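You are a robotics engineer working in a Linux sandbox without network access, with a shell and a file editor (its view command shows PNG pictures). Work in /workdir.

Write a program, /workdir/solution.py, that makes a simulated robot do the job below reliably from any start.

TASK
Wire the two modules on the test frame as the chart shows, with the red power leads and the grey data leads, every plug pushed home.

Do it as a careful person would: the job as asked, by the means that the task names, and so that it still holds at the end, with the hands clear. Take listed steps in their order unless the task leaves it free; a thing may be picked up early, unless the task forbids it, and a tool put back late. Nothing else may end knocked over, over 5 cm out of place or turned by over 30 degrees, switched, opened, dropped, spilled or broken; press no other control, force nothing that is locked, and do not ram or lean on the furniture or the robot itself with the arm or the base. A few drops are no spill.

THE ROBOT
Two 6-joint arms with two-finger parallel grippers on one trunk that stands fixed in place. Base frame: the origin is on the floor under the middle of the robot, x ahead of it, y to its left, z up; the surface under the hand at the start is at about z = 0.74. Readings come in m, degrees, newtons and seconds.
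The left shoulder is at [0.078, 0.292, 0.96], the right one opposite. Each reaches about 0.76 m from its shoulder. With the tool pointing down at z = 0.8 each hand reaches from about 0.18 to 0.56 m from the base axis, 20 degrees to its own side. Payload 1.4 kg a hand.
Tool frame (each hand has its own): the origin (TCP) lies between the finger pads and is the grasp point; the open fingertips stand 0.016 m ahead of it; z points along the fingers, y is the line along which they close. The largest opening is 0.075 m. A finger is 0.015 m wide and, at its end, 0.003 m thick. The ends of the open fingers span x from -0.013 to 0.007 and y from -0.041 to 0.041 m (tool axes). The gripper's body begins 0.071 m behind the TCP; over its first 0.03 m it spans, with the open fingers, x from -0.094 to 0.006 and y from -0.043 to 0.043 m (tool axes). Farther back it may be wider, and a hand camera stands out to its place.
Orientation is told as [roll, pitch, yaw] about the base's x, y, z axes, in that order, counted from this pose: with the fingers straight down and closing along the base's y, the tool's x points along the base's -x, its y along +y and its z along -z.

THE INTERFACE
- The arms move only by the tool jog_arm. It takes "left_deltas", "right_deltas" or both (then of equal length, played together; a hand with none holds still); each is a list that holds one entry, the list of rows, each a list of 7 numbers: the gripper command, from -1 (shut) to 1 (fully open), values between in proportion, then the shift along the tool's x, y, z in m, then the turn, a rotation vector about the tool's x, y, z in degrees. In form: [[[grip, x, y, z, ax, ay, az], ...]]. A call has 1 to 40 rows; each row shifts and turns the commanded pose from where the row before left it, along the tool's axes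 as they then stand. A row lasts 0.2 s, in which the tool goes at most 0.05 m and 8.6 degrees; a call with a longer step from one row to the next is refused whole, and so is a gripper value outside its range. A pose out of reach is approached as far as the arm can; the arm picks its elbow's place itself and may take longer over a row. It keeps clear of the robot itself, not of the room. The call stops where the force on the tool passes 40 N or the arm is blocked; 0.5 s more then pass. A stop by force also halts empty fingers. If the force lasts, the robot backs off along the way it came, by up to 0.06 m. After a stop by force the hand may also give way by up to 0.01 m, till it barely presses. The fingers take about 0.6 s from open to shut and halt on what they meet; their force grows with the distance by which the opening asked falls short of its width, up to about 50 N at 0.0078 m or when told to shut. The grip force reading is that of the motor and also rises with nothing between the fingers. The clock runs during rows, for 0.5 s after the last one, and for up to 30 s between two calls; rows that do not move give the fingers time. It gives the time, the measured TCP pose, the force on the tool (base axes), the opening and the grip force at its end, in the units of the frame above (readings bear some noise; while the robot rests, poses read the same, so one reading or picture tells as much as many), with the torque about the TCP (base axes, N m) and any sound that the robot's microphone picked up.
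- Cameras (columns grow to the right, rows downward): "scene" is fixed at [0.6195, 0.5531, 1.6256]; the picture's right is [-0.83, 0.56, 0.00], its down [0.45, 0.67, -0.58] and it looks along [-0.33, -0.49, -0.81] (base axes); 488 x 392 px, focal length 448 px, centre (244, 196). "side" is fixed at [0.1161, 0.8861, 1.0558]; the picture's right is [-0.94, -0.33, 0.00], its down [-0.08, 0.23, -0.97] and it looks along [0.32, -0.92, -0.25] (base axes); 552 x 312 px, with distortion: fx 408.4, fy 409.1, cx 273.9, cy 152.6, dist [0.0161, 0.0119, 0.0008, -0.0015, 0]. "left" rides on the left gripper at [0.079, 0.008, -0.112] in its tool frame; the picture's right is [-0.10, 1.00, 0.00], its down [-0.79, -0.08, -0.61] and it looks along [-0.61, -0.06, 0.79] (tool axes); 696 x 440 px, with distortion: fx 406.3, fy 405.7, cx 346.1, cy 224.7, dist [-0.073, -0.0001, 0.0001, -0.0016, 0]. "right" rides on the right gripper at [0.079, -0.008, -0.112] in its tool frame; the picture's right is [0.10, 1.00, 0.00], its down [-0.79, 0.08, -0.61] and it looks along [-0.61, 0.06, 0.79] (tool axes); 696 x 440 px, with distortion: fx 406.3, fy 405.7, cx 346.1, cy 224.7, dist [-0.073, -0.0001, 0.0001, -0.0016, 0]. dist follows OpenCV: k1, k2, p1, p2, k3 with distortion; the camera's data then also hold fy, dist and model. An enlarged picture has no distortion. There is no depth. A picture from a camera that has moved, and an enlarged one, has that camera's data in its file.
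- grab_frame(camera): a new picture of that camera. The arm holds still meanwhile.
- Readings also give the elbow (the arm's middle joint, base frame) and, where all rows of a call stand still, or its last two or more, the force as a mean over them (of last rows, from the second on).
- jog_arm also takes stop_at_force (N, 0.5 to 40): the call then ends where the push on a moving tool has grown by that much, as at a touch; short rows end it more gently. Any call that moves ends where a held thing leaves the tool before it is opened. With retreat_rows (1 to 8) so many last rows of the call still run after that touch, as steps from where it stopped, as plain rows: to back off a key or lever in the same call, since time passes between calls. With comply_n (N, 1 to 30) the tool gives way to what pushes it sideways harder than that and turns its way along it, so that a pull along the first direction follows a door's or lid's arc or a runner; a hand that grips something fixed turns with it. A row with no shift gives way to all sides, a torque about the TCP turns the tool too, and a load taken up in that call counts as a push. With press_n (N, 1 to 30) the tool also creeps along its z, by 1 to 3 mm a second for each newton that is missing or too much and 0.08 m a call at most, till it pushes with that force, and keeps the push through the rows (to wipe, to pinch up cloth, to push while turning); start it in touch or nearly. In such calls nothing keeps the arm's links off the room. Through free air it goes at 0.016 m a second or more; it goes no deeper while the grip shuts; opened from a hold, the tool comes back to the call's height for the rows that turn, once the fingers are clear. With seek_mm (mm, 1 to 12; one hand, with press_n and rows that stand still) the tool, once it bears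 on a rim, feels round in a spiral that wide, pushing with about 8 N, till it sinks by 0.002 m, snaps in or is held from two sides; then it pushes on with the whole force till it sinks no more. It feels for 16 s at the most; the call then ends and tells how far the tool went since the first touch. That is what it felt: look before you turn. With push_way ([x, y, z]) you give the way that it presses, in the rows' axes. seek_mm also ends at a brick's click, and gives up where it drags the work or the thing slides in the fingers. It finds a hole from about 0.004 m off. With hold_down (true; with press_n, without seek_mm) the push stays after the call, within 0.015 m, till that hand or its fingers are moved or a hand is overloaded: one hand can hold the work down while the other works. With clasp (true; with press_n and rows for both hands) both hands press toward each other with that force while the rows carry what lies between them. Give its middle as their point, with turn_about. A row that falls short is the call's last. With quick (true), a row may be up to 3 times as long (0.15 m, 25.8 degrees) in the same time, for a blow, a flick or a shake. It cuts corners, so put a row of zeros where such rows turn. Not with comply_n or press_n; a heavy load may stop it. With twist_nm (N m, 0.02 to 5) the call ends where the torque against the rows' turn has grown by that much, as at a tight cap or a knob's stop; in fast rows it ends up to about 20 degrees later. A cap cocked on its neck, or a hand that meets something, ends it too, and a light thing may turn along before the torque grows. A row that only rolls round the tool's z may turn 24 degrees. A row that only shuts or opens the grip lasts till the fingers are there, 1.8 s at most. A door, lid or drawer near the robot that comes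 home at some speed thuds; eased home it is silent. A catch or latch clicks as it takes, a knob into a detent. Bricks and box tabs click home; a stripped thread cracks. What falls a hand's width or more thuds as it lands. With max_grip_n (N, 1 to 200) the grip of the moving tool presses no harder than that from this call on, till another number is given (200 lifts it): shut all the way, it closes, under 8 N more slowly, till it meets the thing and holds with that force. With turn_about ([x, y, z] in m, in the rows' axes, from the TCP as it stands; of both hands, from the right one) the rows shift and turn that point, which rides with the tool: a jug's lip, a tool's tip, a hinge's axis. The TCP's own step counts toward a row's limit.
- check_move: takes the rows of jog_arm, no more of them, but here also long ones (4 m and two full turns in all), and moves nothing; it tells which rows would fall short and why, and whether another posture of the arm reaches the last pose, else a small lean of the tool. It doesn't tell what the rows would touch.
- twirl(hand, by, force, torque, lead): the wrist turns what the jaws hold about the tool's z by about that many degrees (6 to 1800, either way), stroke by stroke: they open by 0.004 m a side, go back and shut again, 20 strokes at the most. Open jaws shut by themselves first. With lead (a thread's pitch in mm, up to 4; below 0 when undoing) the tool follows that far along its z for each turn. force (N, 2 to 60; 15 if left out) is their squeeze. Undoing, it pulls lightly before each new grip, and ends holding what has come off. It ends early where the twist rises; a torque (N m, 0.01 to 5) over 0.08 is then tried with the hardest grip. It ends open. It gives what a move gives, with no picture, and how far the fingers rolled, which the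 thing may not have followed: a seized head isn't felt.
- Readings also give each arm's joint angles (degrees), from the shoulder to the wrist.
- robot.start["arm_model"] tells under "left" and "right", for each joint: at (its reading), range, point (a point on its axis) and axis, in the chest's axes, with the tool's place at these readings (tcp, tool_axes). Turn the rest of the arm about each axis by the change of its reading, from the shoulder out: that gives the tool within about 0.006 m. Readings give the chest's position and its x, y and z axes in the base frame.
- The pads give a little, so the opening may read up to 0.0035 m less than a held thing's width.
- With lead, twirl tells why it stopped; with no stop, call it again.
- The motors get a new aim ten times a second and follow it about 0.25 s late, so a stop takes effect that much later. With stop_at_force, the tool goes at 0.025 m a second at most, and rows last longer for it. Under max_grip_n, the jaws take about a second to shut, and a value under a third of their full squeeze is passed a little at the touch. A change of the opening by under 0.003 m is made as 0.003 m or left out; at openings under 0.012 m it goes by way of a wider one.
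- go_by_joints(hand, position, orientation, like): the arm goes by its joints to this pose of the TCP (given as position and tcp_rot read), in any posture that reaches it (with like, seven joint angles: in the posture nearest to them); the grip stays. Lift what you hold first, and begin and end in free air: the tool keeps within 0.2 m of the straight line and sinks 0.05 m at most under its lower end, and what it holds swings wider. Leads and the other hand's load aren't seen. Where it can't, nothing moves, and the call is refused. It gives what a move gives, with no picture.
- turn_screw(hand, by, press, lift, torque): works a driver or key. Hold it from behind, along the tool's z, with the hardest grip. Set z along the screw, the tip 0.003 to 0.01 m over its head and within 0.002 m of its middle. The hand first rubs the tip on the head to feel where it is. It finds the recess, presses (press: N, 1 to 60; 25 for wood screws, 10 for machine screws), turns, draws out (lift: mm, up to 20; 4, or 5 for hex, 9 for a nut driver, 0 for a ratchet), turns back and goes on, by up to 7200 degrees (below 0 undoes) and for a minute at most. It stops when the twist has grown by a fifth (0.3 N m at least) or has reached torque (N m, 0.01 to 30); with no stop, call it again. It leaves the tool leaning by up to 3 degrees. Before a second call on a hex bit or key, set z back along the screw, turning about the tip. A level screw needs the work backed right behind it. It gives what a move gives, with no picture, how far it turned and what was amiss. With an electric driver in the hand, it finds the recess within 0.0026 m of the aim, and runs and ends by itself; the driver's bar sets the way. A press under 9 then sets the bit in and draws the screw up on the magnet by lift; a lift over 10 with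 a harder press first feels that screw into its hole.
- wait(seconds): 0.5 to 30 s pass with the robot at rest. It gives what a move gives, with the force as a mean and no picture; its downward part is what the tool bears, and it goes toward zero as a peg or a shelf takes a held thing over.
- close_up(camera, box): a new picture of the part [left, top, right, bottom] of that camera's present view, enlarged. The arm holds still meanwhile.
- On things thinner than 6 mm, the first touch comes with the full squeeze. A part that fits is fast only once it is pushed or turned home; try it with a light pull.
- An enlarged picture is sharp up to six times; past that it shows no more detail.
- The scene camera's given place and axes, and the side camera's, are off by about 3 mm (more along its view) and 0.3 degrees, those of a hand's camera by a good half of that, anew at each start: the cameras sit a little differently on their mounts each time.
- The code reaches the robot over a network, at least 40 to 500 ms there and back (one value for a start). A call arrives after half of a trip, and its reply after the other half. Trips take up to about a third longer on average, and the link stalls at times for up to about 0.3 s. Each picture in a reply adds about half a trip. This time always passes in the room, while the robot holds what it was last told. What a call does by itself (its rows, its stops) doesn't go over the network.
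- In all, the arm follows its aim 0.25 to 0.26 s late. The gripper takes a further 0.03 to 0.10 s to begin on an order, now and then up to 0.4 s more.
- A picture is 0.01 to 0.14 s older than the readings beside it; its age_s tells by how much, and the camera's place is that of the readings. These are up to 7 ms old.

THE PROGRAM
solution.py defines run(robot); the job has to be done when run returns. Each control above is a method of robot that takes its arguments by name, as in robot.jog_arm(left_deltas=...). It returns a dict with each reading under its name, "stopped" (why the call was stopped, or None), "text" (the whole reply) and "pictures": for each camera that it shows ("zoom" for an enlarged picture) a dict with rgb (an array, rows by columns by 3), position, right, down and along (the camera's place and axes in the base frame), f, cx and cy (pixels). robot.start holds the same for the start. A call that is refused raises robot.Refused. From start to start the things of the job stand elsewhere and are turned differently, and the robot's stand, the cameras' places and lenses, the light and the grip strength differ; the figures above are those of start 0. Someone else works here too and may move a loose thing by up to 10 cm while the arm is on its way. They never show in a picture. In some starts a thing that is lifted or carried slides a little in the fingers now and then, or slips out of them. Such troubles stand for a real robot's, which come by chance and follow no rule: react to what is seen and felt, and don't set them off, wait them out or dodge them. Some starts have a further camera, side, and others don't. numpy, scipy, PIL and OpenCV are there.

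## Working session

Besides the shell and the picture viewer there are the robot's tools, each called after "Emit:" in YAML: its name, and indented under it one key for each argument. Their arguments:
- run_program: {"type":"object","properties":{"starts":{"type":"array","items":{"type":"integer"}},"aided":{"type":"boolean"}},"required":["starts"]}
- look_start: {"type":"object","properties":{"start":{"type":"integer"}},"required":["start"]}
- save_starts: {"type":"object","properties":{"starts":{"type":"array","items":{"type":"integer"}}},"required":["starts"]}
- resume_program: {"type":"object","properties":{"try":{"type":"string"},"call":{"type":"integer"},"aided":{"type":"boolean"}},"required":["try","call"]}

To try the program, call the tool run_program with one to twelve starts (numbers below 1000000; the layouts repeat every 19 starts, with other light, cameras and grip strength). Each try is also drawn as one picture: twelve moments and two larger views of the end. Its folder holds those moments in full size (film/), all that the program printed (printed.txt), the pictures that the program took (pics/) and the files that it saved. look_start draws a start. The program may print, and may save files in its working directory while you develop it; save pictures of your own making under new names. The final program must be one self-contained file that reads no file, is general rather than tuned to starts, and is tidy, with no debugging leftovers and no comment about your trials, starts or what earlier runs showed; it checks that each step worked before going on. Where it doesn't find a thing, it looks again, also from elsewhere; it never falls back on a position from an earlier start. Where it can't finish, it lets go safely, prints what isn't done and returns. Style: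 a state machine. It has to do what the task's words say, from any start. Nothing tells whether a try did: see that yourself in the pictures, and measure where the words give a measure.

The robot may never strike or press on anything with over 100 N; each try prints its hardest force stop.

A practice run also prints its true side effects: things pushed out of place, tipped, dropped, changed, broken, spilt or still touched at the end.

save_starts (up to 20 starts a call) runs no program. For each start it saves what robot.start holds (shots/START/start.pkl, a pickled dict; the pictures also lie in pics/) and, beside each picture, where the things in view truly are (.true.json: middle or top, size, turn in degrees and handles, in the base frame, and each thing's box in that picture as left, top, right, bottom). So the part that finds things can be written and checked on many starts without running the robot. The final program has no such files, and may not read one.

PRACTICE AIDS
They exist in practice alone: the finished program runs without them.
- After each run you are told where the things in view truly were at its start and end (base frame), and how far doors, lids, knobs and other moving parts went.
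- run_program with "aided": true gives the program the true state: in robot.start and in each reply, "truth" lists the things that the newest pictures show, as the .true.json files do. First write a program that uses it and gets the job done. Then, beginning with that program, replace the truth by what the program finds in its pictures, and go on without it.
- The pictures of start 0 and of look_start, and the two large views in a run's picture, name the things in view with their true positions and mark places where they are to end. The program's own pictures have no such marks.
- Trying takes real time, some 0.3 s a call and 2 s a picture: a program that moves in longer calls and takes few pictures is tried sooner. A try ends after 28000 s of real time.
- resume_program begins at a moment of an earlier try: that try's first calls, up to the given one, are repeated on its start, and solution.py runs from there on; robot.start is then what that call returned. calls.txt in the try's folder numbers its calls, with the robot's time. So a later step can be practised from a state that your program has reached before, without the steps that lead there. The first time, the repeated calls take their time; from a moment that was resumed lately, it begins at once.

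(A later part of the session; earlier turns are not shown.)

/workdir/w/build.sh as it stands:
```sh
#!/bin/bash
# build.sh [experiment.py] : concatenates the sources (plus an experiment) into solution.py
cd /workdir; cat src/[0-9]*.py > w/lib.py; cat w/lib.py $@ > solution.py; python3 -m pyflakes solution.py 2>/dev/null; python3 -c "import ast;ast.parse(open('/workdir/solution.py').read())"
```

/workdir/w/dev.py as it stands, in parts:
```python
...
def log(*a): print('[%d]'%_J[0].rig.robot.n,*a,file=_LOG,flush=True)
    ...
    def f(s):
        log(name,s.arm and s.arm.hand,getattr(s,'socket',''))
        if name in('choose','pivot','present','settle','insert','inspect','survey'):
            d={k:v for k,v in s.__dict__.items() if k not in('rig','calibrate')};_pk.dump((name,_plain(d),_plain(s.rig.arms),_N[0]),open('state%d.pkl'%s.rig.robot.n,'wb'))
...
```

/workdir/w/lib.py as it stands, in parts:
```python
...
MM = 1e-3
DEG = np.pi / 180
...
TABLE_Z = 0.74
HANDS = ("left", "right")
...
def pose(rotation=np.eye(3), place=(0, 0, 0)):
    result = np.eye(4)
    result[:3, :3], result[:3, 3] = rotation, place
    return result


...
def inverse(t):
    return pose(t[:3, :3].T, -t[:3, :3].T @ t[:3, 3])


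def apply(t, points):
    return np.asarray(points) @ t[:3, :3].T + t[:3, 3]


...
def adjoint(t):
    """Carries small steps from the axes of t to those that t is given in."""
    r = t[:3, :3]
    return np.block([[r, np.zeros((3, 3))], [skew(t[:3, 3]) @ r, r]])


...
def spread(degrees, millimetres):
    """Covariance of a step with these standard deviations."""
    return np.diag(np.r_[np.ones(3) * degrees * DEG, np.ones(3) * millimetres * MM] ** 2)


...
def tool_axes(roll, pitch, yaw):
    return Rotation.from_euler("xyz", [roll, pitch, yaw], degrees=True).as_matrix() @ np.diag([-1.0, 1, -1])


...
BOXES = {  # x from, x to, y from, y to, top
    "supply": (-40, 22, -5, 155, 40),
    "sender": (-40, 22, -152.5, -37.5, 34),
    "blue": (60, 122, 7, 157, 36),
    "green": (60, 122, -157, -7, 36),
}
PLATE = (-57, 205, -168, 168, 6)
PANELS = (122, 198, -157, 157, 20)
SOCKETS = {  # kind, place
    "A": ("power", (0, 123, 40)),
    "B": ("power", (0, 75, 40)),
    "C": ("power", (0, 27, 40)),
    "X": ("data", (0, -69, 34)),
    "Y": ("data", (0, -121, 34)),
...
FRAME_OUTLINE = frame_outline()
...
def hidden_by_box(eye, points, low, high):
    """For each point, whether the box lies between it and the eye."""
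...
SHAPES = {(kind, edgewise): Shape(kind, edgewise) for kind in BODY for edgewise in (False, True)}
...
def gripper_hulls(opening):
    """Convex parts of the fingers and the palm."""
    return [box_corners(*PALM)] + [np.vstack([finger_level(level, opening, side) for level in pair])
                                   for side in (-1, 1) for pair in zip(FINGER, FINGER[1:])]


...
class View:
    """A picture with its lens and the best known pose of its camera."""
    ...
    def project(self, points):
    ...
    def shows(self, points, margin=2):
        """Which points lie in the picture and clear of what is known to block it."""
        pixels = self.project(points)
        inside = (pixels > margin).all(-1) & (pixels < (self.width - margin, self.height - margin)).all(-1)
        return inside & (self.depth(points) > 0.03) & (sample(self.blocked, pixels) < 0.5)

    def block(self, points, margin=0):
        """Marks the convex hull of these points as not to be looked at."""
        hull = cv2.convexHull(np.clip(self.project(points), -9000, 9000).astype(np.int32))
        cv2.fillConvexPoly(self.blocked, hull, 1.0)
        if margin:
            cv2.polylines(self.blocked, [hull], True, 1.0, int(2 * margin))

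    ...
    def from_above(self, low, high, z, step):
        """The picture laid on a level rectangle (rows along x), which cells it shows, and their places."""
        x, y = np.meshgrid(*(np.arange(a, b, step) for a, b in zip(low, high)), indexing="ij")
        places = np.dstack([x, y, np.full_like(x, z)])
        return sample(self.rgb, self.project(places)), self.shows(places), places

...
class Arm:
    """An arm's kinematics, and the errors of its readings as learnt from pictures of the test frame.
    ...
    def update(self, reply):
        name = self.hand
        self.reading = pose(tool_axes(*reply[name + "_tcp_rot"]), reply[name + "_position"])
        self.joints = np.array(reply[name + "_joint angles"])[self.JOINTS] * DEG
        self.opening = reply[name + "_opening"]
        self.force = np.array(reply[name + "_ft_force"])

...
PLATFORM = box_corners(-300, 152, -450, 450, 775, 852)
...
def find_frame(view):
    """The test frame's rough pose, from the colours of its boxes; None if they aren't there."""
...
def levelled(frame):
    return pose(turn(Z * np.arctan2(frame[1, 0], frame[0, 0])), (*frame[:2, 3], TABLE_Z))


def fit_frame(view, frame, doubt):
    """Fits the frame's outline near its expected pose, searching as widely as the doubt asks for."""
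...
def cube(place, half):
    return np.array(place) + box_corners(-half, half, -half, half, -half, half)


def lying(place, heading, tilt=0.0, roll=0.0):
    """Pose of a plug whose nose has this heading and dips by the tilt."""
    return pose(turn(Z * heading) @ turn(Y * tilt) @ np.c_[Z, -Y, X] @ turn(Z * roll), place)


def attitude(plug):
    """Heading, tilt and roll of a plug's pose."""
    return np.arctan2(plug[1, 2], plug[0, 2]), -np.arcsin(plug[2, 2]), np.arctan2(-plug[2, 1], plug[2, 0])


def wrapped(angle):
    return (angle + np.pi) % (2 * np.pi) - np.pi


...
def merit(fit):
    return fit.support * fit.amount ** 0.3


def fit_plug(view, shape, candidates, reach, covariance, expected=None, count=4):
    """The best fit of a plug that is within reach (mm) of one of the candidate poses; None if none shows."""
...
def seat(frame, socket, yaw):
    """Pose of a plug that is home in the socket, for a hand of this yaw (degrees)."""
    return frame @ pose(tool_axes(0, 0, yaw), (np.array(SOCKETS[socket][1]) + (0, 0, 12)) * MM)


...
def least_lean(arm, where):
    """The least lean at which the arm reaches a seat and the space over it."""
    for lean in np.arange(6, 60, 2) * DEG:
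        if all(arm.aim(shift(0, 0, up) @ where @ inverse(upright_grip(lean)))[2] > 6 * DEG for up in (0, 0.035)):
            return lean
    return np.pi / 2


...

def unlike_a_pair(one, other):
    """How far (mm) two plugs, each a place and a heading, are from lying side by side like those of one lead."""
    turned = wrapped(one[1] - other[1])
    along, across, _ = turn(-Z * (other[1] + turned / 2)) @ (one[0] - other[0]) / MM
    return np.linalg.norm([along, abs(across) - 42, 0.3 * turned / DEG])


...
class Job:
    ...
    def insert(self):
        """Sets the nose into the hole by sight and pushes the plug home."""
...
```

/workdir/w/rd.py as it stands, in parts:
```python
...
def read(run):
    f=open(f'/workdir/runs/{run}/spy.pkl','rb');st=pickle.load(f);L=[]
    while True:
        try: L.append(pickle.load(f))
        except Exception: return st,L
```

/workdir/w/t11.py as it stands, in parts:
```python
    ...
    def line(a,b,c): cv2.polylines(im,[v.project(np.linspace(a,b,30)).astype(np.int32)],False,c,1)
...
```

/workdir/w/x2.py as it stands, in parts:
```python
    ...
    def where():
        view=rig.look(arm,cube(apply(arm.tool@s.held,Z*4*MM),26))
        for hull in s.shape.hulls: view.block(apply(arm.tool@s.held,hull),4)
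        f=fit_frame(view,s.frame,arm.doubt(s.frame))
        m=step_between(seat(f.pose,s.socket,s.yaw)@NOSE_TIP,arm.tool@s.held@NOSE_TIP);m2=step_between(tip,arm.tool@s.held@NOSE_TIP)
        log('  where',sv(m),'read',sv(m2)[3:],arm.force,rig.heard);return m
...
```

View /workdir/w/a.png

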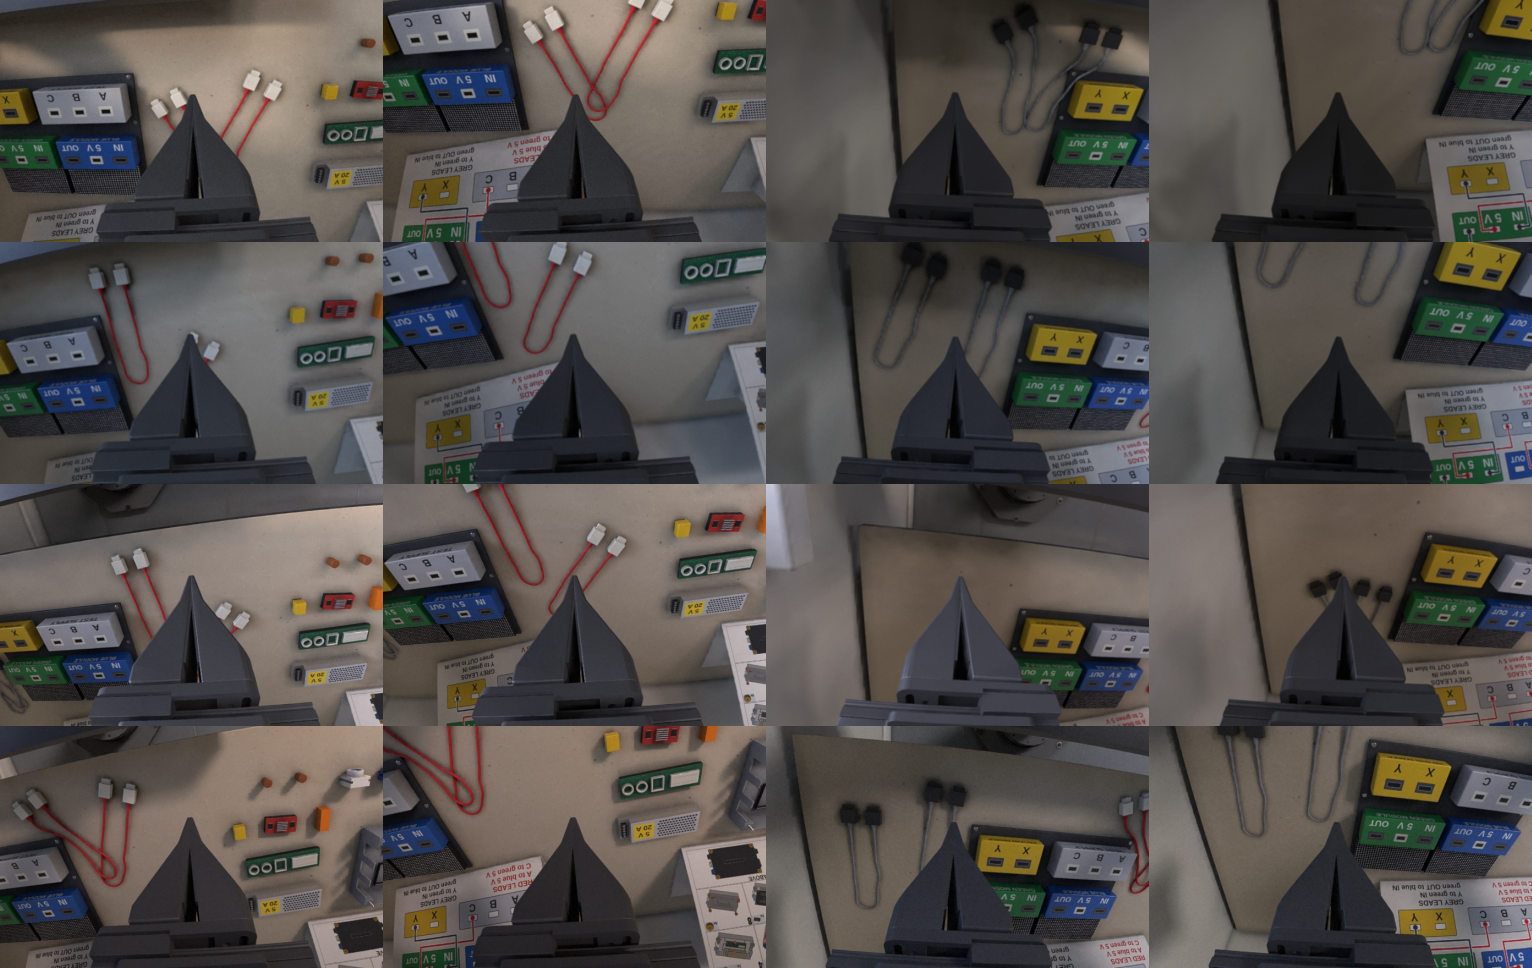

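```bash
cd /workdir; python3 - <<'E'
p=open('src/80_find.py').read()
p=p.replace('''def unlike_a_pair''','''def free_table(view, frame, places):
    """Which places lie on the part of the table where the leads are, and aren't hidden by the test frame."""
    eye, local = apply(inverse(frame), view.eye) / MM, apply(inverse(frame), places) / MM
    free = (local[..., 0] > -0.001 * 0 - 200) & (local[..., 0] < 230) & (np.abs(local[..., 1]) < 470)
    for x0, x1, y0, y1, top in (*BOXES.values(), PANELS, PLATE):
        free &= ~hidden_by_box(eye, local - (0, 0, 3), np.array([x0, y0, -9]), np.array([x1, y1, top]))
    return free & ~hidden_by_box(view.eye, places, PLATFORM[0], PLATFORM[-1])


def plug_spots(view, kind, frame):
    """Places on the table that stand out from it as a plug does: dark for data, bluish white for power."""
    step = 1.5 * MM
    colours, shown, places = view.from_above((0.12, -0.6), (0.64, 0.6), TABLE_Z + 7 * MM, step)
    usable = shown & free_table(view, frame, places)
    if usable.sum() < 500:
        return []
    level = np.log(colours + 8)
    mark = level[..., 2] if kind == "power" else -level.mean(2)
    mark = np.where(usable, mark - np.median(mark[usable]), 0)
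    ground = (cv2.medianBlur(np.clip(128 + 80 * mark, 0, 255).astype(np.uint8), 41) - 128.0) / 80
    contrast = cv2.GaussianBlur(((mark - ground) * usable).astype(np.float32), (0, 0), 1)
    core = cv2.erode(contrast, cv2.getStructuringElement(cv2.MORPH_ELLIPSE, (7, 7)))
    core = cv2.GaussianBlur(np.maximum(core, 0), (0, 0), 2.5)
    peaks = (core == cv2.dilate(core, np.ones((13, 13)))) & (core > 0.04) & usable
    return places[peaks][np.argsort(-core[peaks])][:8]


def spot_plugs(view, kind, frame):
    """The loose plugs that a view from afar shows: how sure each is, its place and its heading."""
    shape, plugs = SHAPES[kind, False], []
    for spot in plug_spots(view, kind, frame):
        candidates = [lying(spot, heading * DEG, 0, roll * DEG) for heading in range(0, 360, 15) for roll in (0, 60, 120)]
        fit = fit_plug(view, shape, candidates, 8, spread(8, 2), count=5)
        if fit is not None and fit.amount:
            sight = fit.pose[:3, 3] - view.eye
            plugs.append((merit(fit), view.eye + sight * (spot[2] - view.eye[2]) / sight[2], attitude(fit.pose)[0]))
    return plugs


def unlike_a_pair''',1).replace("-0.001 * 0 - 200","-200")
open('src/80_find.py','w').write(p)
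E
w/build.sh; cat > w/t12.py <<'E'
import sys,pickle,time,os;sys.path.insert(0,'/workdir/w')
from lib import *
np.set_printoptions(precision=1,suppress=True,linewidth=200)
def data():
    if os.path.exists('w/over.pkl'): return pickle.load(open('w/over.pkl','rb'))
    D=[]
    for k in (1,3,5,7,13,14,15,16):
        L=pickle.load(open('runs/005_start%d/log.pkl'%k,'rb'))
        v=View(L[0]['pic']);F=find_frame(View(pickle.load(open('shots/%d/start.pkl'%k,'rb'))['pictures']['scene']))
        F=levelled(fit_frame(v,F,np.diag(np.r_[.3*DEG,.3*DEG,2*DEG,8*MM,8*MM,2*MM]**2)).pose)
        for d in L:
            if d['tag']!='over': continue
            v=View(d['pic']);h=d['cam'];tool=pose(tool_axes(*d['st'][h+'_tcp_rot']),d['st'][h+'_position'])
            for hull in gripper_hulls(0): v.block(apply(tool,hull),6)
            own=adjoint(inverse(F)@v.pose);f=fit_frame(v,F,own@spread(3,6)@own.T)
            print(k,h,f.support,f.amount)
            if f.support>.4: D.append((k,h,d['pic'],F@inverse(f.pose)@v.pose,v.blocked,F,d['truth']))
    pickle.dump(D,open('w/over.pkl','wb'));return D
if __name__=='__main__':
  G=[];B=[]
  for k,h,pic,P,blocked,F,truth in data():
    v=View(pic,P);v.blocked=blocked;kind='power' if h=='left' else 'data';t=time.time()
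    T=[x for x in truth if x['name']==kind+' plug' and v.shows(cube(x['centre'],10)).all()]
    R=spot_plugs(v,kind,F);s='%d %s %.1fs'%(k,h,time.time()-t);hit=set()
    for m,p,hd in R:
        d=[np.linalg.norm(p-x['centre']) for x in truth if x['name']==kind+' plug']
        if d and min(d)<.016:
            x=[x for x in truth if x['name']==kind+' plug'][np.argmin(d)];hit.add(tuple(x['centre']));e=wrapped(hd-(x['yaw']-90)*DEG)/DEG;s+='  %.1f(%.0f,%.0f°)'%(m,min(d)*1e3,e);G.append(m)
        else: s+='  x%.1f'%m;B.append(m)
    print(s,'MISSED %d'%sum(tuple(x['centre']) not in hit for x in T) if any(tuple(x['centre']) not in hit for x in T) else '')
  print(np.sort(G)[:12],np.sort(B)[-12:])
E
python3 w/t12.py | tail -45
```

```text
1 left 0.9914865749836279 227.10000000000002
1 left 0.9876192932679907 191.45
1 right 0.9731965585704833 147.04999999999998
1 right 0.9793759915388685 92.6
3 left 0.9677692960135708 171.15
3 left 0.9811659192825113 109.4
3 right 0.9802130898021308 193.20000000000002
3 right 0.9836304110585667 135.2
5 left 0.9813988095238095 197.85
5 left 0.7313940309784662 96.8
5 right 0.9805194805194806 249.15
5 right 0.7534407027818447 128.64999999999998
7 left 0.975049504950495 123.1
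7 left 0.953307392996109 49.00000000000001
7 right 0.9920124251164855 223.55
7 right 0.9987468671679197 239.10000000000002
13 left 0.9626019945602902 212.35
13 left 0.9702539298669892 200.60000000000002
13 right 0.9436231520922075 188.3
13 right 0.9623149394347242 214.50000000000003
14 left 0.9677732008723042 199.7
14 left 0.9715292045788083 165.5
14 right 0.9811033883579496 225.85000000000002
14 right 0.9798813515604848 189.95
15 left 0.3542792792792792 78.64999999999999
15 left 0.32035360976636496 76.1
15 right 0.30234809973372057 62.44999999999999
15 right 0.536193812025686 91.85
16 left 0.9625766871165644 156.89999999999998
16 left 0.9596491228070175 82.04999999999998
16 right 0.9639615589962627 180.54999999999998
16 right 0.992979297929793 275.8Traceback (most recent call last):
  File "/workdir/w/t12.py", line 23, in <module>
    T=[x for x in truth if x['name']==kind+' plug' and v.shows(cube(x['centre'],10)).all()]
                  ^^^^^
TypeError: 'NoneType' object is not iterable
```

```bash
cd /workdir; ls shots/1 shots/1/pics; python3 - <<'E'
import json,glob,numpy as np
for k in range(19):
    T={}
    for f in glob.glob('shots/%d/**/*.true.json'%k,recursive=True):
        j=json.load(open(f))
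        for t in (j if isinstance(j,list) else j.get('things',j)):
            if 'plug' in t['name']: T[tuple(t['centre'])]=t
    print(k,' '.join('%s(%d,%d,%d)'%(t['name'][0],c[0]*1e3,c[1]*1e3,t['yaw']) for c,t in sorted(T.items(),key=lambda x:x[0][1])))
E
```

```text
shots/1:
pics
start.pkl

shots/1/pics:
000_left.json
000_left.png
000_left.true.json
000_right.json
000_right.png
000_right.true.json
000_scene.json
000_scene.png
000_scene.true.json
000_side.json
000_side.png
000_side.true.json
0 d(381,-223,-99) d(266,-190,-64) d(387,-182,-99) d(247,-153,-64) p(274,212,-116) p(293,249,-116) p(299,346,-86) p(296,388,-86)
1 d(215,-254,-55) d(208,-111,-95) d(212,-69,-95) p(334,250,-62) p(315,286,-66) p(288,411,-113) p(306,449,-116)
2 d(456,-420,-62) d(435,-383,-62) d(256,-285,-65) d(238,-247,-65) p(423,183,-100) p(430,224,-100) p(357,284,-108) p(370,324,-108)
3 d(373,-439,-79) d(364,-398,-79) d(339,-287,-89) d(338,-245,-89) p(180,141,-74) p(180,186,-84) p(215,301,-97) p(219,343,-102)
4 d(405,-378,-121) d(426,-342,-121) d(319,-179,-60) d(297,-143,-60) p(474,208,-85) p(470,250,-85) p(404,318,-106) p(416,358,-106)
5 d(197,-383,-109) d(211,-343,-109) d(209,-256,-98) d(214,-214,-98) p(209,174,-90) p(209,216,-90) p(338,309,-122) p(360,345,-122)
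6 d(431,-411,-80) d(424,-370,-80) d(487,-304,-99) d(493,-262,-99) p(307,143,-86) p(304,185,-86) p(469,270,-67) p(453,308,-67)
7 d(184,-417,-107) d(196,-377,-107) d(281,-366,-84) d(277,-325,-84) p(239,111,-77) p(229,152,-77) p(307,246,-109) p(321,285,-109)
8 d(311,-282,-116) d(329,-244,-116) d(189,-187,-106) p(201,215,-78) p(192,256,-78) p(281,378,-57) p(257,413,-57)
9 d(368,-380,-112) d(383,-341,-112) d(262,-242,-65) d(244,-204,-65) p(203,101,-111) p(218,141,-111) p(255,296,-68) p(239,335,-68)
10 d(254,-305,-110) d(351,-278,-75) d(269,-266,-110) d(340,-237,-75) p(246,159,-80) p(239,200,-80) p(429,366,-77) p(419,407,-77)
11 d(371,-308,-53) d(346,-274,-53) d(372,-206,-77) d(363,-165,-77) p(254,256,-119) p(275,292,-119) p(274,353,-126) p(299,387,-126)
12 d(241,-304,-102) d(250,-263,-102) d(243,-202,-86) d(240,-160,-86) p(382,173,-112) p(398,212,-112) p(275,262,-69) p(260,301,-69)
13 d(503,-351,-61) d(480,-316,-58) d(492,-266,-99) d(502,-219,-96) p(294,180,-82) p(288,221,-82) p(406,354,-127) p(431,388,-127)
14 d(287,-402,-110) d(301,-362,-110) d(262,-233,-114) d(279,-195,-114) p(248,163,-101) p(256,205,-101) p(424,284,-121) p(445,320,-121)
15 d(413,-308,-72) d(400,-268,-72) d(313,-140,-60) d(292,-103,-60) p(303,231,-82) p(380,259,-115) p(298,273,-82) p(397,297,-115)
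16 d(317,-494,-90) d(317,-452,-90) d(268,-352,-95) d(271,-310,-95) p(255,10,-69) p(240,49,-69) p(246,178,-113) p(262,217,-113)
17 d(212,-283,-120) d(233,-246,-120) d(333,-228,-72) d(320,-188,-72) p(360,266,-116) p(378,303,-116) p(230,385,-72) p(217,424,-72)
18 d(398,-455,-89) d(397,-413,-89) d(326,-270,-89) d(325,-228,-89) p(322,67,-84) p(318,109,-84) p(403,307,-105) p(414,347,-105)
```

```bash
cd /workdir; python3 - <<'E'
s=open('w/t12.py').read()
s=s.replace("if __name__=='__main__':","""import json,glob
def start_truth(k):
    T={}
    for f in glob.glob('shots/%d/pics/*.true.json'%k):
        j=json.load(open(f))
        for t in (j if isinstance(j,list) else j.get('things',j)):
            if 'plug' in t['name']: T[tuple(t['centre'])]=t
    return list(T.values())
if __name__=='__main__':""").replace("    v=View(pic,P);","    truth=start_truth(k);v=View(pic,P);")
open('w/t12.py','w').write(s)
E
python3 w/t12.py | tail -45
```

```text
1 left 3.4s  3.9(5,1°)  3.9(6,-1°)  3.6(5,-0°)  3.1(5,1°)  x1.1  x1.6  x1.3  x1.4 
1 left 3.1s  3.6(6,1°)  3.9(5,1°)  3.8(5,1°)  x1.5  x2.2  x1.4  x1.3  x1.8 
1 right 3.5s  x1.8  3.4(4,-1°)  4.2(5,2°)  2.3(11,-178°)  3.4(4,2°)  x0.8  x0.9  x0.9 
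1 right 2.6s  x3.1  x2.3  x1.9  x2.1  x2.4  x2.3  x2.1  x1.5 
3 left 2.7s  3.8(4,0°)  3.6(4,-1°)  x1.4  x1.4  x0.3  x1.1  3.8(4,0°)  x1.7 MISSED 1
3 left 3.0s  x0.9  x0.3  x1.1  x1.5  x1.1  x1.1  x1.4 
3 right 3.2s  3.6(4,0°)  3.3(4,0°)  3.9(4,-1°)  3.7(4,0°)  x1.0  x1.3  x0.8  x0.6 
3 right 3.2s  3.6(4,1°)  3.9(4,1°)  3.8(4,1°)  3.8(4,1°)  x2.7  x2.5  x1.9  x2.1 
5 left 3.4s  x3.9  x3.3  x3.7  x1.4  x0.1  1.3(8,-0°)  x1.2  x0.7 MISSED 1
5 left 3.2s  x3.7  x3.4  x2.2  x1.3  x1.3  x0.4  1.0(13,-14°)  x1.1 MISSED 1
5 right 3.6s  x3.3  x2.5  x2.1  x1.8  x1.1  x2.0  x0.9  x0.5 MISSED 4
5 right 3.7s  x1.5  x2.3  x2.5  x2.1  x1.7  x2.1  x1.7  x1.8 
7 left 3.2s  x4.1  x4.1  x0.5  x3.8  1.7(16,85°)  x1.7  x1.9  x1.4 MISSED 2
7 left 3.5s  x3.6  3.3(15,0°)  x2.1  x0.7  x1.8  x1.4  x1.5  x1.3 MISSED 1
7 right 4.0s  x3.0  3.4(15,1°)  4.1(16,-0°)  4.1(15,-0°)  x1.2  x1.3  x1.5  x1.8 MISSED 1
7 right 3.7s  x1.7  x1.8  x3.2  x1.6  x2.1  x1.6  x2.1  x2.4 
13 left 3.9s  3.7(10,0°)  3.4(9,-1°)  3.9(9,2°)  3.1(10,-1°)  x1.0  x1.8  x0.5  x0.8 
13 left 4.0s  3.9(9,0°)  3.8(10,-0°)  x1.4  x1.4  x2.0  x0.3  x1.4  x1.5 
13 right 4.0s  x2.0  x1.9  x1.2  x1.7  x1.0  x1.0  x1.0  x1.1 
13 right 4.0s  2.6(14,92°)  3.3(10,4°)  3.6(10,1°)  x1.9  x1.9  x2.1  x1.8  x2.3 
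14 left 2.6s  3.2(8,2°)  3.6(9,2°)  x1.6  x1.3  x1.2 
14 left 4.0s  3.8(8,2°)  3.4(8,0°)  x1.4  x1.6  x1.3  x1.4  x1.8  x1.5 
14 right 4.0s  3.9(9,-0°)  4.1(9,-0°)  x2.2  x1.9  3.6(9,1°)  2.3(12,3°)  x1.7  x2.1 
14 right 4.0s  x2.4  x2.3  x2.6  x1.6  x1.3  x2.5  x1.3  x1.9 
15 right 4.1s  x2.1  x2.4  x3.5  x2.5  x1.8  x1.7  x1.6  x3.0 MISSED 4
16 left 3.9s  3.5(4,1°)  4.2(3,-2°)  x0.9  3.7(4,-0°)  x1.8  4.0(3,-3°)  x1.2  x1.5 
16 left 3.9s  x2.2  x1.9  x2.5  x1.7  x2.0  x1.5  x2.2  x1.8 
16 right 3.6s  x2.7  x2.4  2.8(2,-1°)  3.0(2,-0°)  2.5(6,0°)  2.7(4,0°)  x2.4  x2.3 
16 right 3.6s  3.3(3,0°)  3.2(3,-1°)  x2.8  x2.5  x3.0  x2.5  x2.1  x2.1 
[1.  1.3 1.7 2.3 2.3 2.5 2.6 2.7 2.8 3.  3.1 3.1] [3.2 3.3 3.3 3.4 3.5 3.6 3.7 3.7 3.8 3.9 4.1 4.1]
```

```bash
cd /workdir; cat > w/t13.py <<'E'
import sys;sys.path.insert(0,'/workdir/w')
from t12 import *
D=data();ims=[]
for i in map(int,sys.argv[1:]):
    k,h,pic,P,blocked,F,truth=D[i];v=View(pic,P);v.blocked=blocked;kind='power' if h=='left' else 'data'
    im=np.clip(v.rgb[:,:,::-1]*min(3,130/np.percentile(v.rgb,70)),0,255).astype(np.uint8).copy()
    for x in start_truth(k): cv2.circle(im,tuple(v.project(x['centre']).astype(int).tolist()),3,(255,0,255),-1)
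    for m,p,hd in spot_plugs(v,kind,F):
        a,b=v.project([p,p+.03*np.array([np.cos(hd),np.sin(hd),0])]).astype(int).tolist();cv2.line(im,a,b,(0,255,0),1);cv2.putText(im,'%.1f'%m,a,0,.5,(0,255,255),1)
    for p in v.project(apply(F,FRAME_OUTLINE[::3,:3])).astype(int).tolist(): cv2.circle(im,p,1,(0,255,0),-1)
    cv2.putText(im,'%d start %d'%(i,k),(5,430),0,.7,(0,255,255),2);ims.append(im);print(k,F[:3,3]*1e3,np.arctan2(F[1,0],F[0,0])/DEG)
while len(ims)%2: ims.append(ims[0]*0)
cv2.imwrite('w/a.png',np.vstack([np.hstack(ims[k:k+2]) for k in range(0,len(ims),2)]))
E
python3 w/t13.py 3 8 10 24 27 28
```

```text
1 [319.4  37.2 740. ] 0.15171642184634748
5 [288.7  -8.2 740. ] 0.0837428422598044
5 [288.7  -8.2 740. ] 0.0837428422598044
15 [360.3  89.9 740. ] 1.7082718139668815
16 [ 374.4 -113.4  740. ] -0.122485956974376
16 [ 374.4 -113.4  740. ] -0.122485956974376
```

View /workdir/w/a.png

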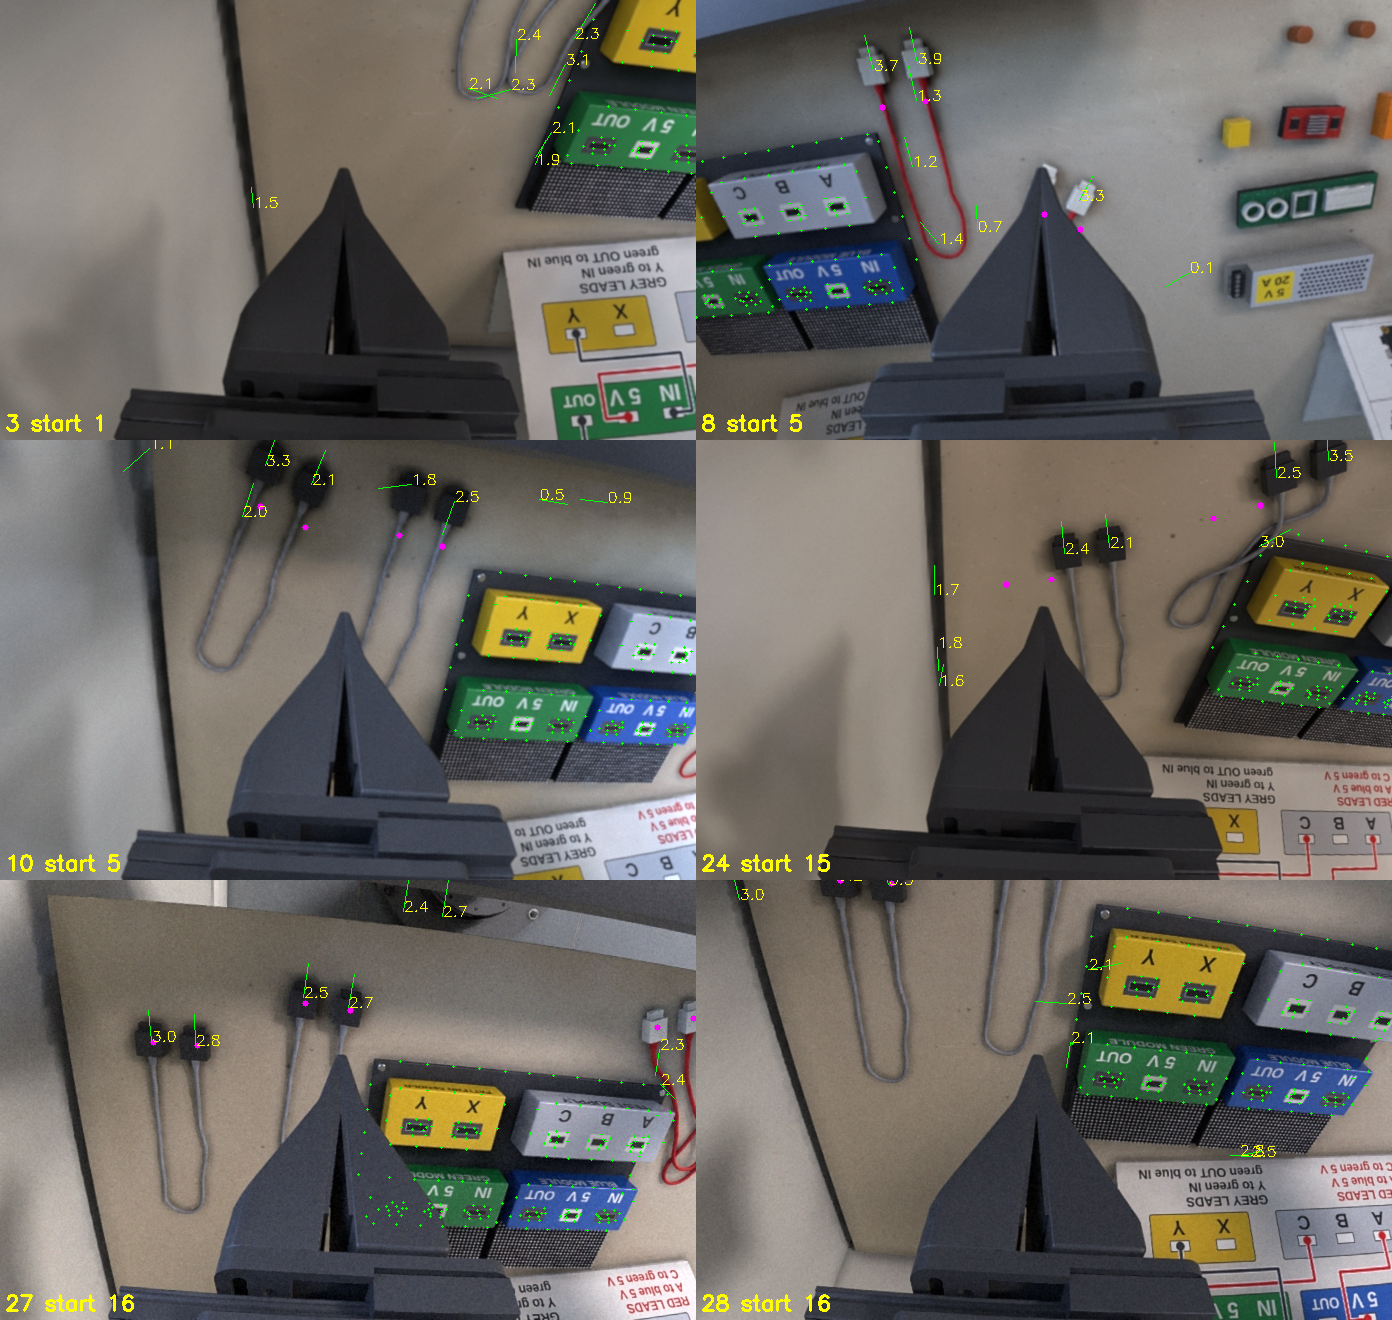

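```bash
cd /workdir; cat > w/t14.py <<'E'
import sys;sys.path.insert(0,'/workdir/w')
from t12 import *
D=np.diag(np.r_[.3*DEG,.3*DEG,2*DEG,8*MM,8*MM,2*MM]**2);ims=[]
for k in (1,3,5,7,13,14,15,16):
    L=pickle.load(open('runs/005_start%d/log.pkl'%k,'rb'));v=View(L[0]['pic'])
    s='%d %s '%(k,L[0]['box'])
    for r in (find_frame(View(pickle.load(open('shots/%d/start.pkl'%k,'rb'))['pictures']['scene'])),find_frame(v)):
        f=fit_frame(v,r,D);s+=' rough %s %.0f fit %s %.1f %.2f |'%(r[:2,3]*1e3,np.arctan2(r[1,0],r[0,0])/DEG,f.pose[:3,3]*1e3,np.arctan2(f.pose[1,0],f.pose[0,0])/DEG,f.support)
    print(s);ims.append(v.rgb[:,:,::-1].astype(np.uint8))
cv2.imwrite('w/a.png',cv2.resize(np.vstack([np.hstack(ims[k:k+4]) for k in (0,4)]),None,fx=.7,fy=.7))
E
python3 w/t14.py
```

```text
1 None  rough [324.  40.] 0 fit [319.4  37.2 742.6] 0.2 1.00 | rough [324.  40.] 0 fit [319.4  37.2 742.6] 0.2 1.00 |
3 None  rough [326.  16.] 0 fit [323.4  -6.5 740.6] -0.0 0.85 | rough [326.   2.] 0 fit [323.3  -7.  740.1] -0.0 0.85 |
5 None  rough [326.  -2.] 0 fit [288.7  -8.2 743. ] 0.1 0.57 | rough [326.  -2.] 0 fit [288.7  -8.2 743. ] 0.1 0.57 |
7 None  rough [ 306. -106.] 2 fit [ 307.2 -106.1  739. ] 0.2 0.61 | rough [ 316. -100.] -2 fit [ 319.2 -105.3  739.3] -0.3 0.91 |
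13 None  rough [426.  12.] 0 fit [422.1  -0.6 738.1] -0.0 0.93 | rough [426.  12.] 0 fit [422.1  -0.6 738.1] -0.0 0.93 |
14 None  rough [374.  10.] 0 fit [369.7  -2.2 737.5] 0.0 0.94 | rough [374.  10.] 0 fit [369.7  -2.2 737.5] 0.0 0.94 |
15 None  rough [402.  66.] 0 fit [360.3  89.9 737.2] 1.7 0.33 | rough [404.  70.] 0 fit [359.8  90.2 737.4] 1.9 0.32 |
16 None  rough [380. -92.] 0 fit [ 374.4 -113.4  740.4] -0.1 0.93 | rough [380. -92.] 0 fit [ 374.4 -113.4  740.4] -0.1 0.93 |
```

View /workdir/w/a.png

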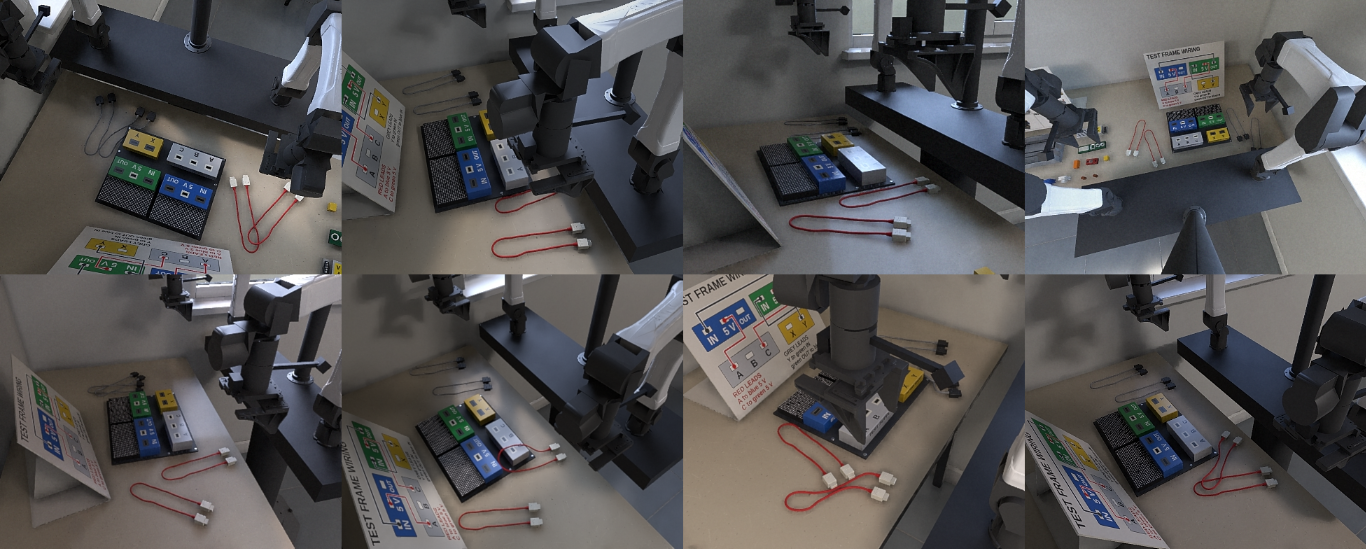

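```bash
cd /workdir; cat > w/t14.py <<'E'
import sys;sys.path.insert(0,'/workdir/w')
from t12 import *
D=np.diag(np.r_[3*DEG,3*DEG,3*DEG,8*MM,8*MM,15*MM]**2);ims=[]
for k in (1,3,5,7,13,14,15,16):
    L=pickle.load(open('runs/005_start%d/log.pkl'%k,'rb'));s='%2d'%k
    for d in L:
        if d['tag'] not in('over','frame'): continue
        v=View(d['pic']);h=d['cam'];tool=pose(tool_axes(*d['st'][h+'_tcp_rot']),d['st'][h+'_position'])
        for hull in gripper_hulls(d['st'][h+'_opening']): v.block(apply(tool,hull),12)
        r=find_frame(v)
        if r is None: s+=' none |';continue
        f=fit_frame(v,r,D);s+=' %s %s %.2f |'%((r[:2,3]*1e3).round(),(f.pose[:3,3]*1e3).round(),f.support)
    print(s.replace('.]',']').replace('. ',' '))
E
python3 w/t14.py
sed -i 's/return places\[peaks\]\[np.argsort(-core\[peaks\])\]\[:8\]/return sorted(zip(core[peaks], places[peaks]), key=lambda spot: -spot[0])[:8]/' src/80_find.py; w/build.sh; python3 - <<'E'
import sys;sys.path.insert(0,'/workdir/w')
from t12 import *
for i,(k,h,pic,P,blocked,F,truth) in enumerate(data()):
    v=View(pic,P);v.blocked=blocked;kind='power' if h=='left' else 'data';T=[x['centre'] for x in start_truth(k) if x['name']==kind+' plug']
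    print(i,k,h,' '.join(('%.2f' if min(np.linalg.norm(p-t) for t in T)<(.017 if k not in(5,15) else .045) else 'x%.2f')%c for c,p in plug_spots(v,kind,F)))
E
```

```text
 1 [314  70] [329  53 733] 0.99 | [332  70] [337  56 730] 0.99 | [326  18] [337  20 743] 0.99 | [310  36] [304  48 748] 0.97 | [308  26] [305  43 744] 0.98 | [310  46] [311  46 744] 0.99 |
 3 [296  -6] [295 -18 745] 0.97 | [298   6] [298 -11 741] 0.98 | [306  -4] [312  -7 742] 0.98 | [334  -4] [327  -0 755] 0.98 | [334 -10] [328  -3 752] 0.98 | [314  10] [320  11 753] 0.99 |
 5 [322  18] [331  -4 738] 0.99 | [334   0] [335 -12 741] 0.98 | [316 -14] [323 -14 742] 0.99 | [318 -44] [327 -34 729] 0.72 | [332 -40] [339 -23 725] 0.98 | [334 -10] [337 -11 738] 0.98 |
 7 [334 -86] [ 336 -102  733] 0.98 | none | [ 332 -106] [ 333 -117  742] 1.00 | [ 324 -114] [ 336 -113  743] 0.99 | [ 340 -110] [ 340 -107  743] 1.00 | [320 -96] [324 -98 740] 0.99 |
13 [398  30] [389  18 716] 0.44 | [422  16] [431   6 741] 0.78 | [404  -4] [426  -5 744] 0.94 | [412 -22] [436 -18 741] 0.94 | [422 -24] [442 -13 743] 0.96 | [418   8] [433   7 750] 0.92 |
14 [356  14] [373   1 738] 0.98 | [376  10] [378  -3 737] 0.97 | [362 -18] [373 -14 744] 0.97 | [372 -32] [384 -21 731] 0.99 | [386 -26] [391 -13 735] 0.98 | [372  -4] [380  -5 740] 0.96 |
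15 [400  80] [378  71 710] 0.36 | [430  64] [435  47 738] 0.96 | [404  56] [426  52 741] 0.92 | [416  34] [399  38 733] 0.44 | [442  42] [439  48 752] 0.97 | [404  54] [422  54 745] 0.95 |
16 [386 -84] [387 -83 748] 0.72 | [412 -96] [ 402 -112  745] 0.95 | [ 368 -104] [ 382 -105  741] 0.98 | [ 368 -120] [ 388 -121  743] 0.97 | [ 378 -122] [ 395 -119  743] 0.99 | [368 -96] [386 -96 746] 0.97 |
0 1 left 0.40 0.32 0.28 0.15 x0.11 x0.09 x0.08 x0.07
1 1 left 0.41 0.41 0.31 x0.16 x0.11 x0.10 x0.09 x0.09
2 1 right x0.69 0.55 0.46 x0.35 0.33 x0.23 x0.22 x0.17
3 1 right x0.28 x0.20 x0.18 x0.15 x0.13 x0.12 x0.09 x0.08
4 3 left 0.45 0.41 x0.26 x0.21 x0.18 x0.13 0.12 x0.12
5 3 left x0.09 x0.06 x0.06 x0.05 x0.05 x0.04 x0.04
6 3 right 0.71 0.70 0.69 0.66 x0.19 x0.16 x0.15 x0.15
7 3 right 0.70 0.69 0.65 0.63 x0.25 x0.25 x0.13 x0.13
8 5 left 0.30 0.29 0.23 x0.12 x0.11 0.11 x0.10 x0.07
9 5 left 0.33 0.31 x0.11 x0.06 x0.06 x0.06 0.06 x0.06
10 5 right 0.67 0.65 x0.64 x0.60 x0.19 0.15 x0.14 x0.14
11 5 right x0.34 x0.31 x0.29 x0.28 x0.25 x0.16 x0.15 x0.09
12 7 left x0.47 x0.31 x0.30 x0.28 x0.15 x0.12 x0.12 x0.09
13 7 left 0.31 0.20 x0.09 x0.08 x0.07 x0.07 x0.07 x0.07
14 7 right x0.71 0.55 x0.53 x0.42 x0.21 x0.17 x0.17 x0.16
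15 7 right x0.21 x0.13 x0.13 x0.11 x0.10 x0.09 x0.09 x0.08
16 13 left 0.40 0.31 0.31 0.27 x0.13 x0.09 x0.09 x0.07
17 13 left 0.39 0.32 x0.11 x0.10 x0.09 x0.09 x0.08 x0.08
18 13 right x0.22 x0.21 x0.17 x0.17 x0.12 x0.10 x0.10 x0.10
19 13 right 0.96 0.75 0.65 x0.24 x0.17 x0.10 x0.09 x0.08
20 14 left 0.37 0.32 x0.11 x0.07 x0.05
21 14 left 0.32 0.28 x0.10 x0.09 x0.08 x0.06 x0.05 x0.05
22 14 right 0.93 0.88 x0.73 x0.73 0.58 x0.57 x0.27 x0.22
23 14 right x0.19 x0.19 x0.17 x0.12 x0.11 x0.10 x0.10 x0.10
24 15 right x0.73 0.70 x0.64 0.59 x0.37 x0.36 x0.31 0.30
25 16 left 0.37 0.35 x0.33 0.30 x0.29 0.27 x0.19 x0.15
26 16 left x0.29 x0.13 x0.11 x0.10 x0.10 x0.09 x0.06 x0.06
27 16 right x0.77 x0.66 0.61 0.57 0.53 0.53 x0.21 x0.16
28 16 right 0.65 0.51 x0.27 x0.26 x0.24 x0.22 x0.21 x0.18
```

```bash
cd /workdir; python3 - <<'E'
import sys,pickle;sys.path.insert(0,'/workdir/w')
from lib import *
s=pickle.load(open('shots/0/start.pkl','rb'));A={h:Arm(h,s) for h in HANDS}
print(' '*14+' '.join('%9s'%k for k in SOCKETS))
for x in (.32,.37,.42):
  for y in (-.11,-.04,0,.07):
    F=pose(place=(x,y,.74))
    print('%.2f %5.2f   '%(x,y),' '.join('%5d/%-3d'%tuple(least_lean(A[h],seat(F,k,0))/DEG+.5 for h in HANDS) for k in SOCKETS))
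E
python3 - <<'E'
import pickle
for k in (0,1,7,13,16): s=pickle.load(open('/workdir/shots/%d/start.pkl'%k,'rb'));print(k,s['chest position'],s['arm_model']['left']['point'][:2])
E
```

```text
                      A         B         C         X         Y   blue IN  blue 5 V  blue OUT  green IN green 5 V green OUT
0.32 -0.11        6/6       6/6       6/6      20/6      50/6       6/6       6/6      10/6      28/6      44/6      90/6  
0.32 -0.04        6/6       6/6       6/6       6/6      14/6       6/14      6/6       6/6      10/6      22/6      36/6  
0.32  0.00        6/6       6/6       6/6       6/6       6/6       6/24      6/12      6/6       6/6      12/6      24/6  
0.32  0.07        6/28      6/8       6/6       6/6       6/6       6/48      6/30      6/16      6/6       6/6       6/6  
0.37 -0.11        6/6       6/6       6/6      30/6      56/6       6/10     12/6      20/6      38/6      52/6      90/6  
0.37 -0.04        6/6       6/6       6/6       8/6      24/6       6/24      6/14      8/6      20/6      32/6      46/6  
0.37  0.00        6/12      6/6       6/6       6/6      10/6       6/34      6/22      6/12     12/6      22/6      34/6  
0.37  0.07        6/36      6/18      6/6       6/6       6/6       6/56      6/40      6/26      6/12      8/6      18/6  
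0.42 -0.11        6/6       6/6      12/6      40/6      90/6      14/20     22/14     30/8      48/6      90/6      90/6  
0.42 -0.04        6/12      6/6       6/6      18/6      34/6       6/34     12/24     18/16     30/8      42/6      54/6  
0.42  0.00        6/22      6/10      6/6       8/6      20/6       6/44      8/32     12/22     22/12     32/8      44/6  
0.42  0.07        6/46      6/28      6/16      6/6       6/6       6/90      6/50      6/36     12/24     20/16     28/10 
0 [0.0, -0.0001, 0.9599] [[0.06, 0.3, -0.0409], [0.0782, 0.2916, 0.0]]
1 [0.0, 0.0, 0.96] [[0.06, 0.3, -0.0409], [0.0797, 0.2967, 0.0]]
7 [-0.0001, -0.0, 0.96] [[0.06, 0.3, -0.0409], [0.0737, 0.2854, 0.0]]
13 [-0.0002, 0.0003, 0.9599] [[0.06, 0.3, -0.0409], [0.0767, 0.2891, 0.0]]
16 [-0.0, -0.0002, 0.9601] [[0.06, 0.3, -0.0409], [0.0761, 0.2882, 0.0]]
```

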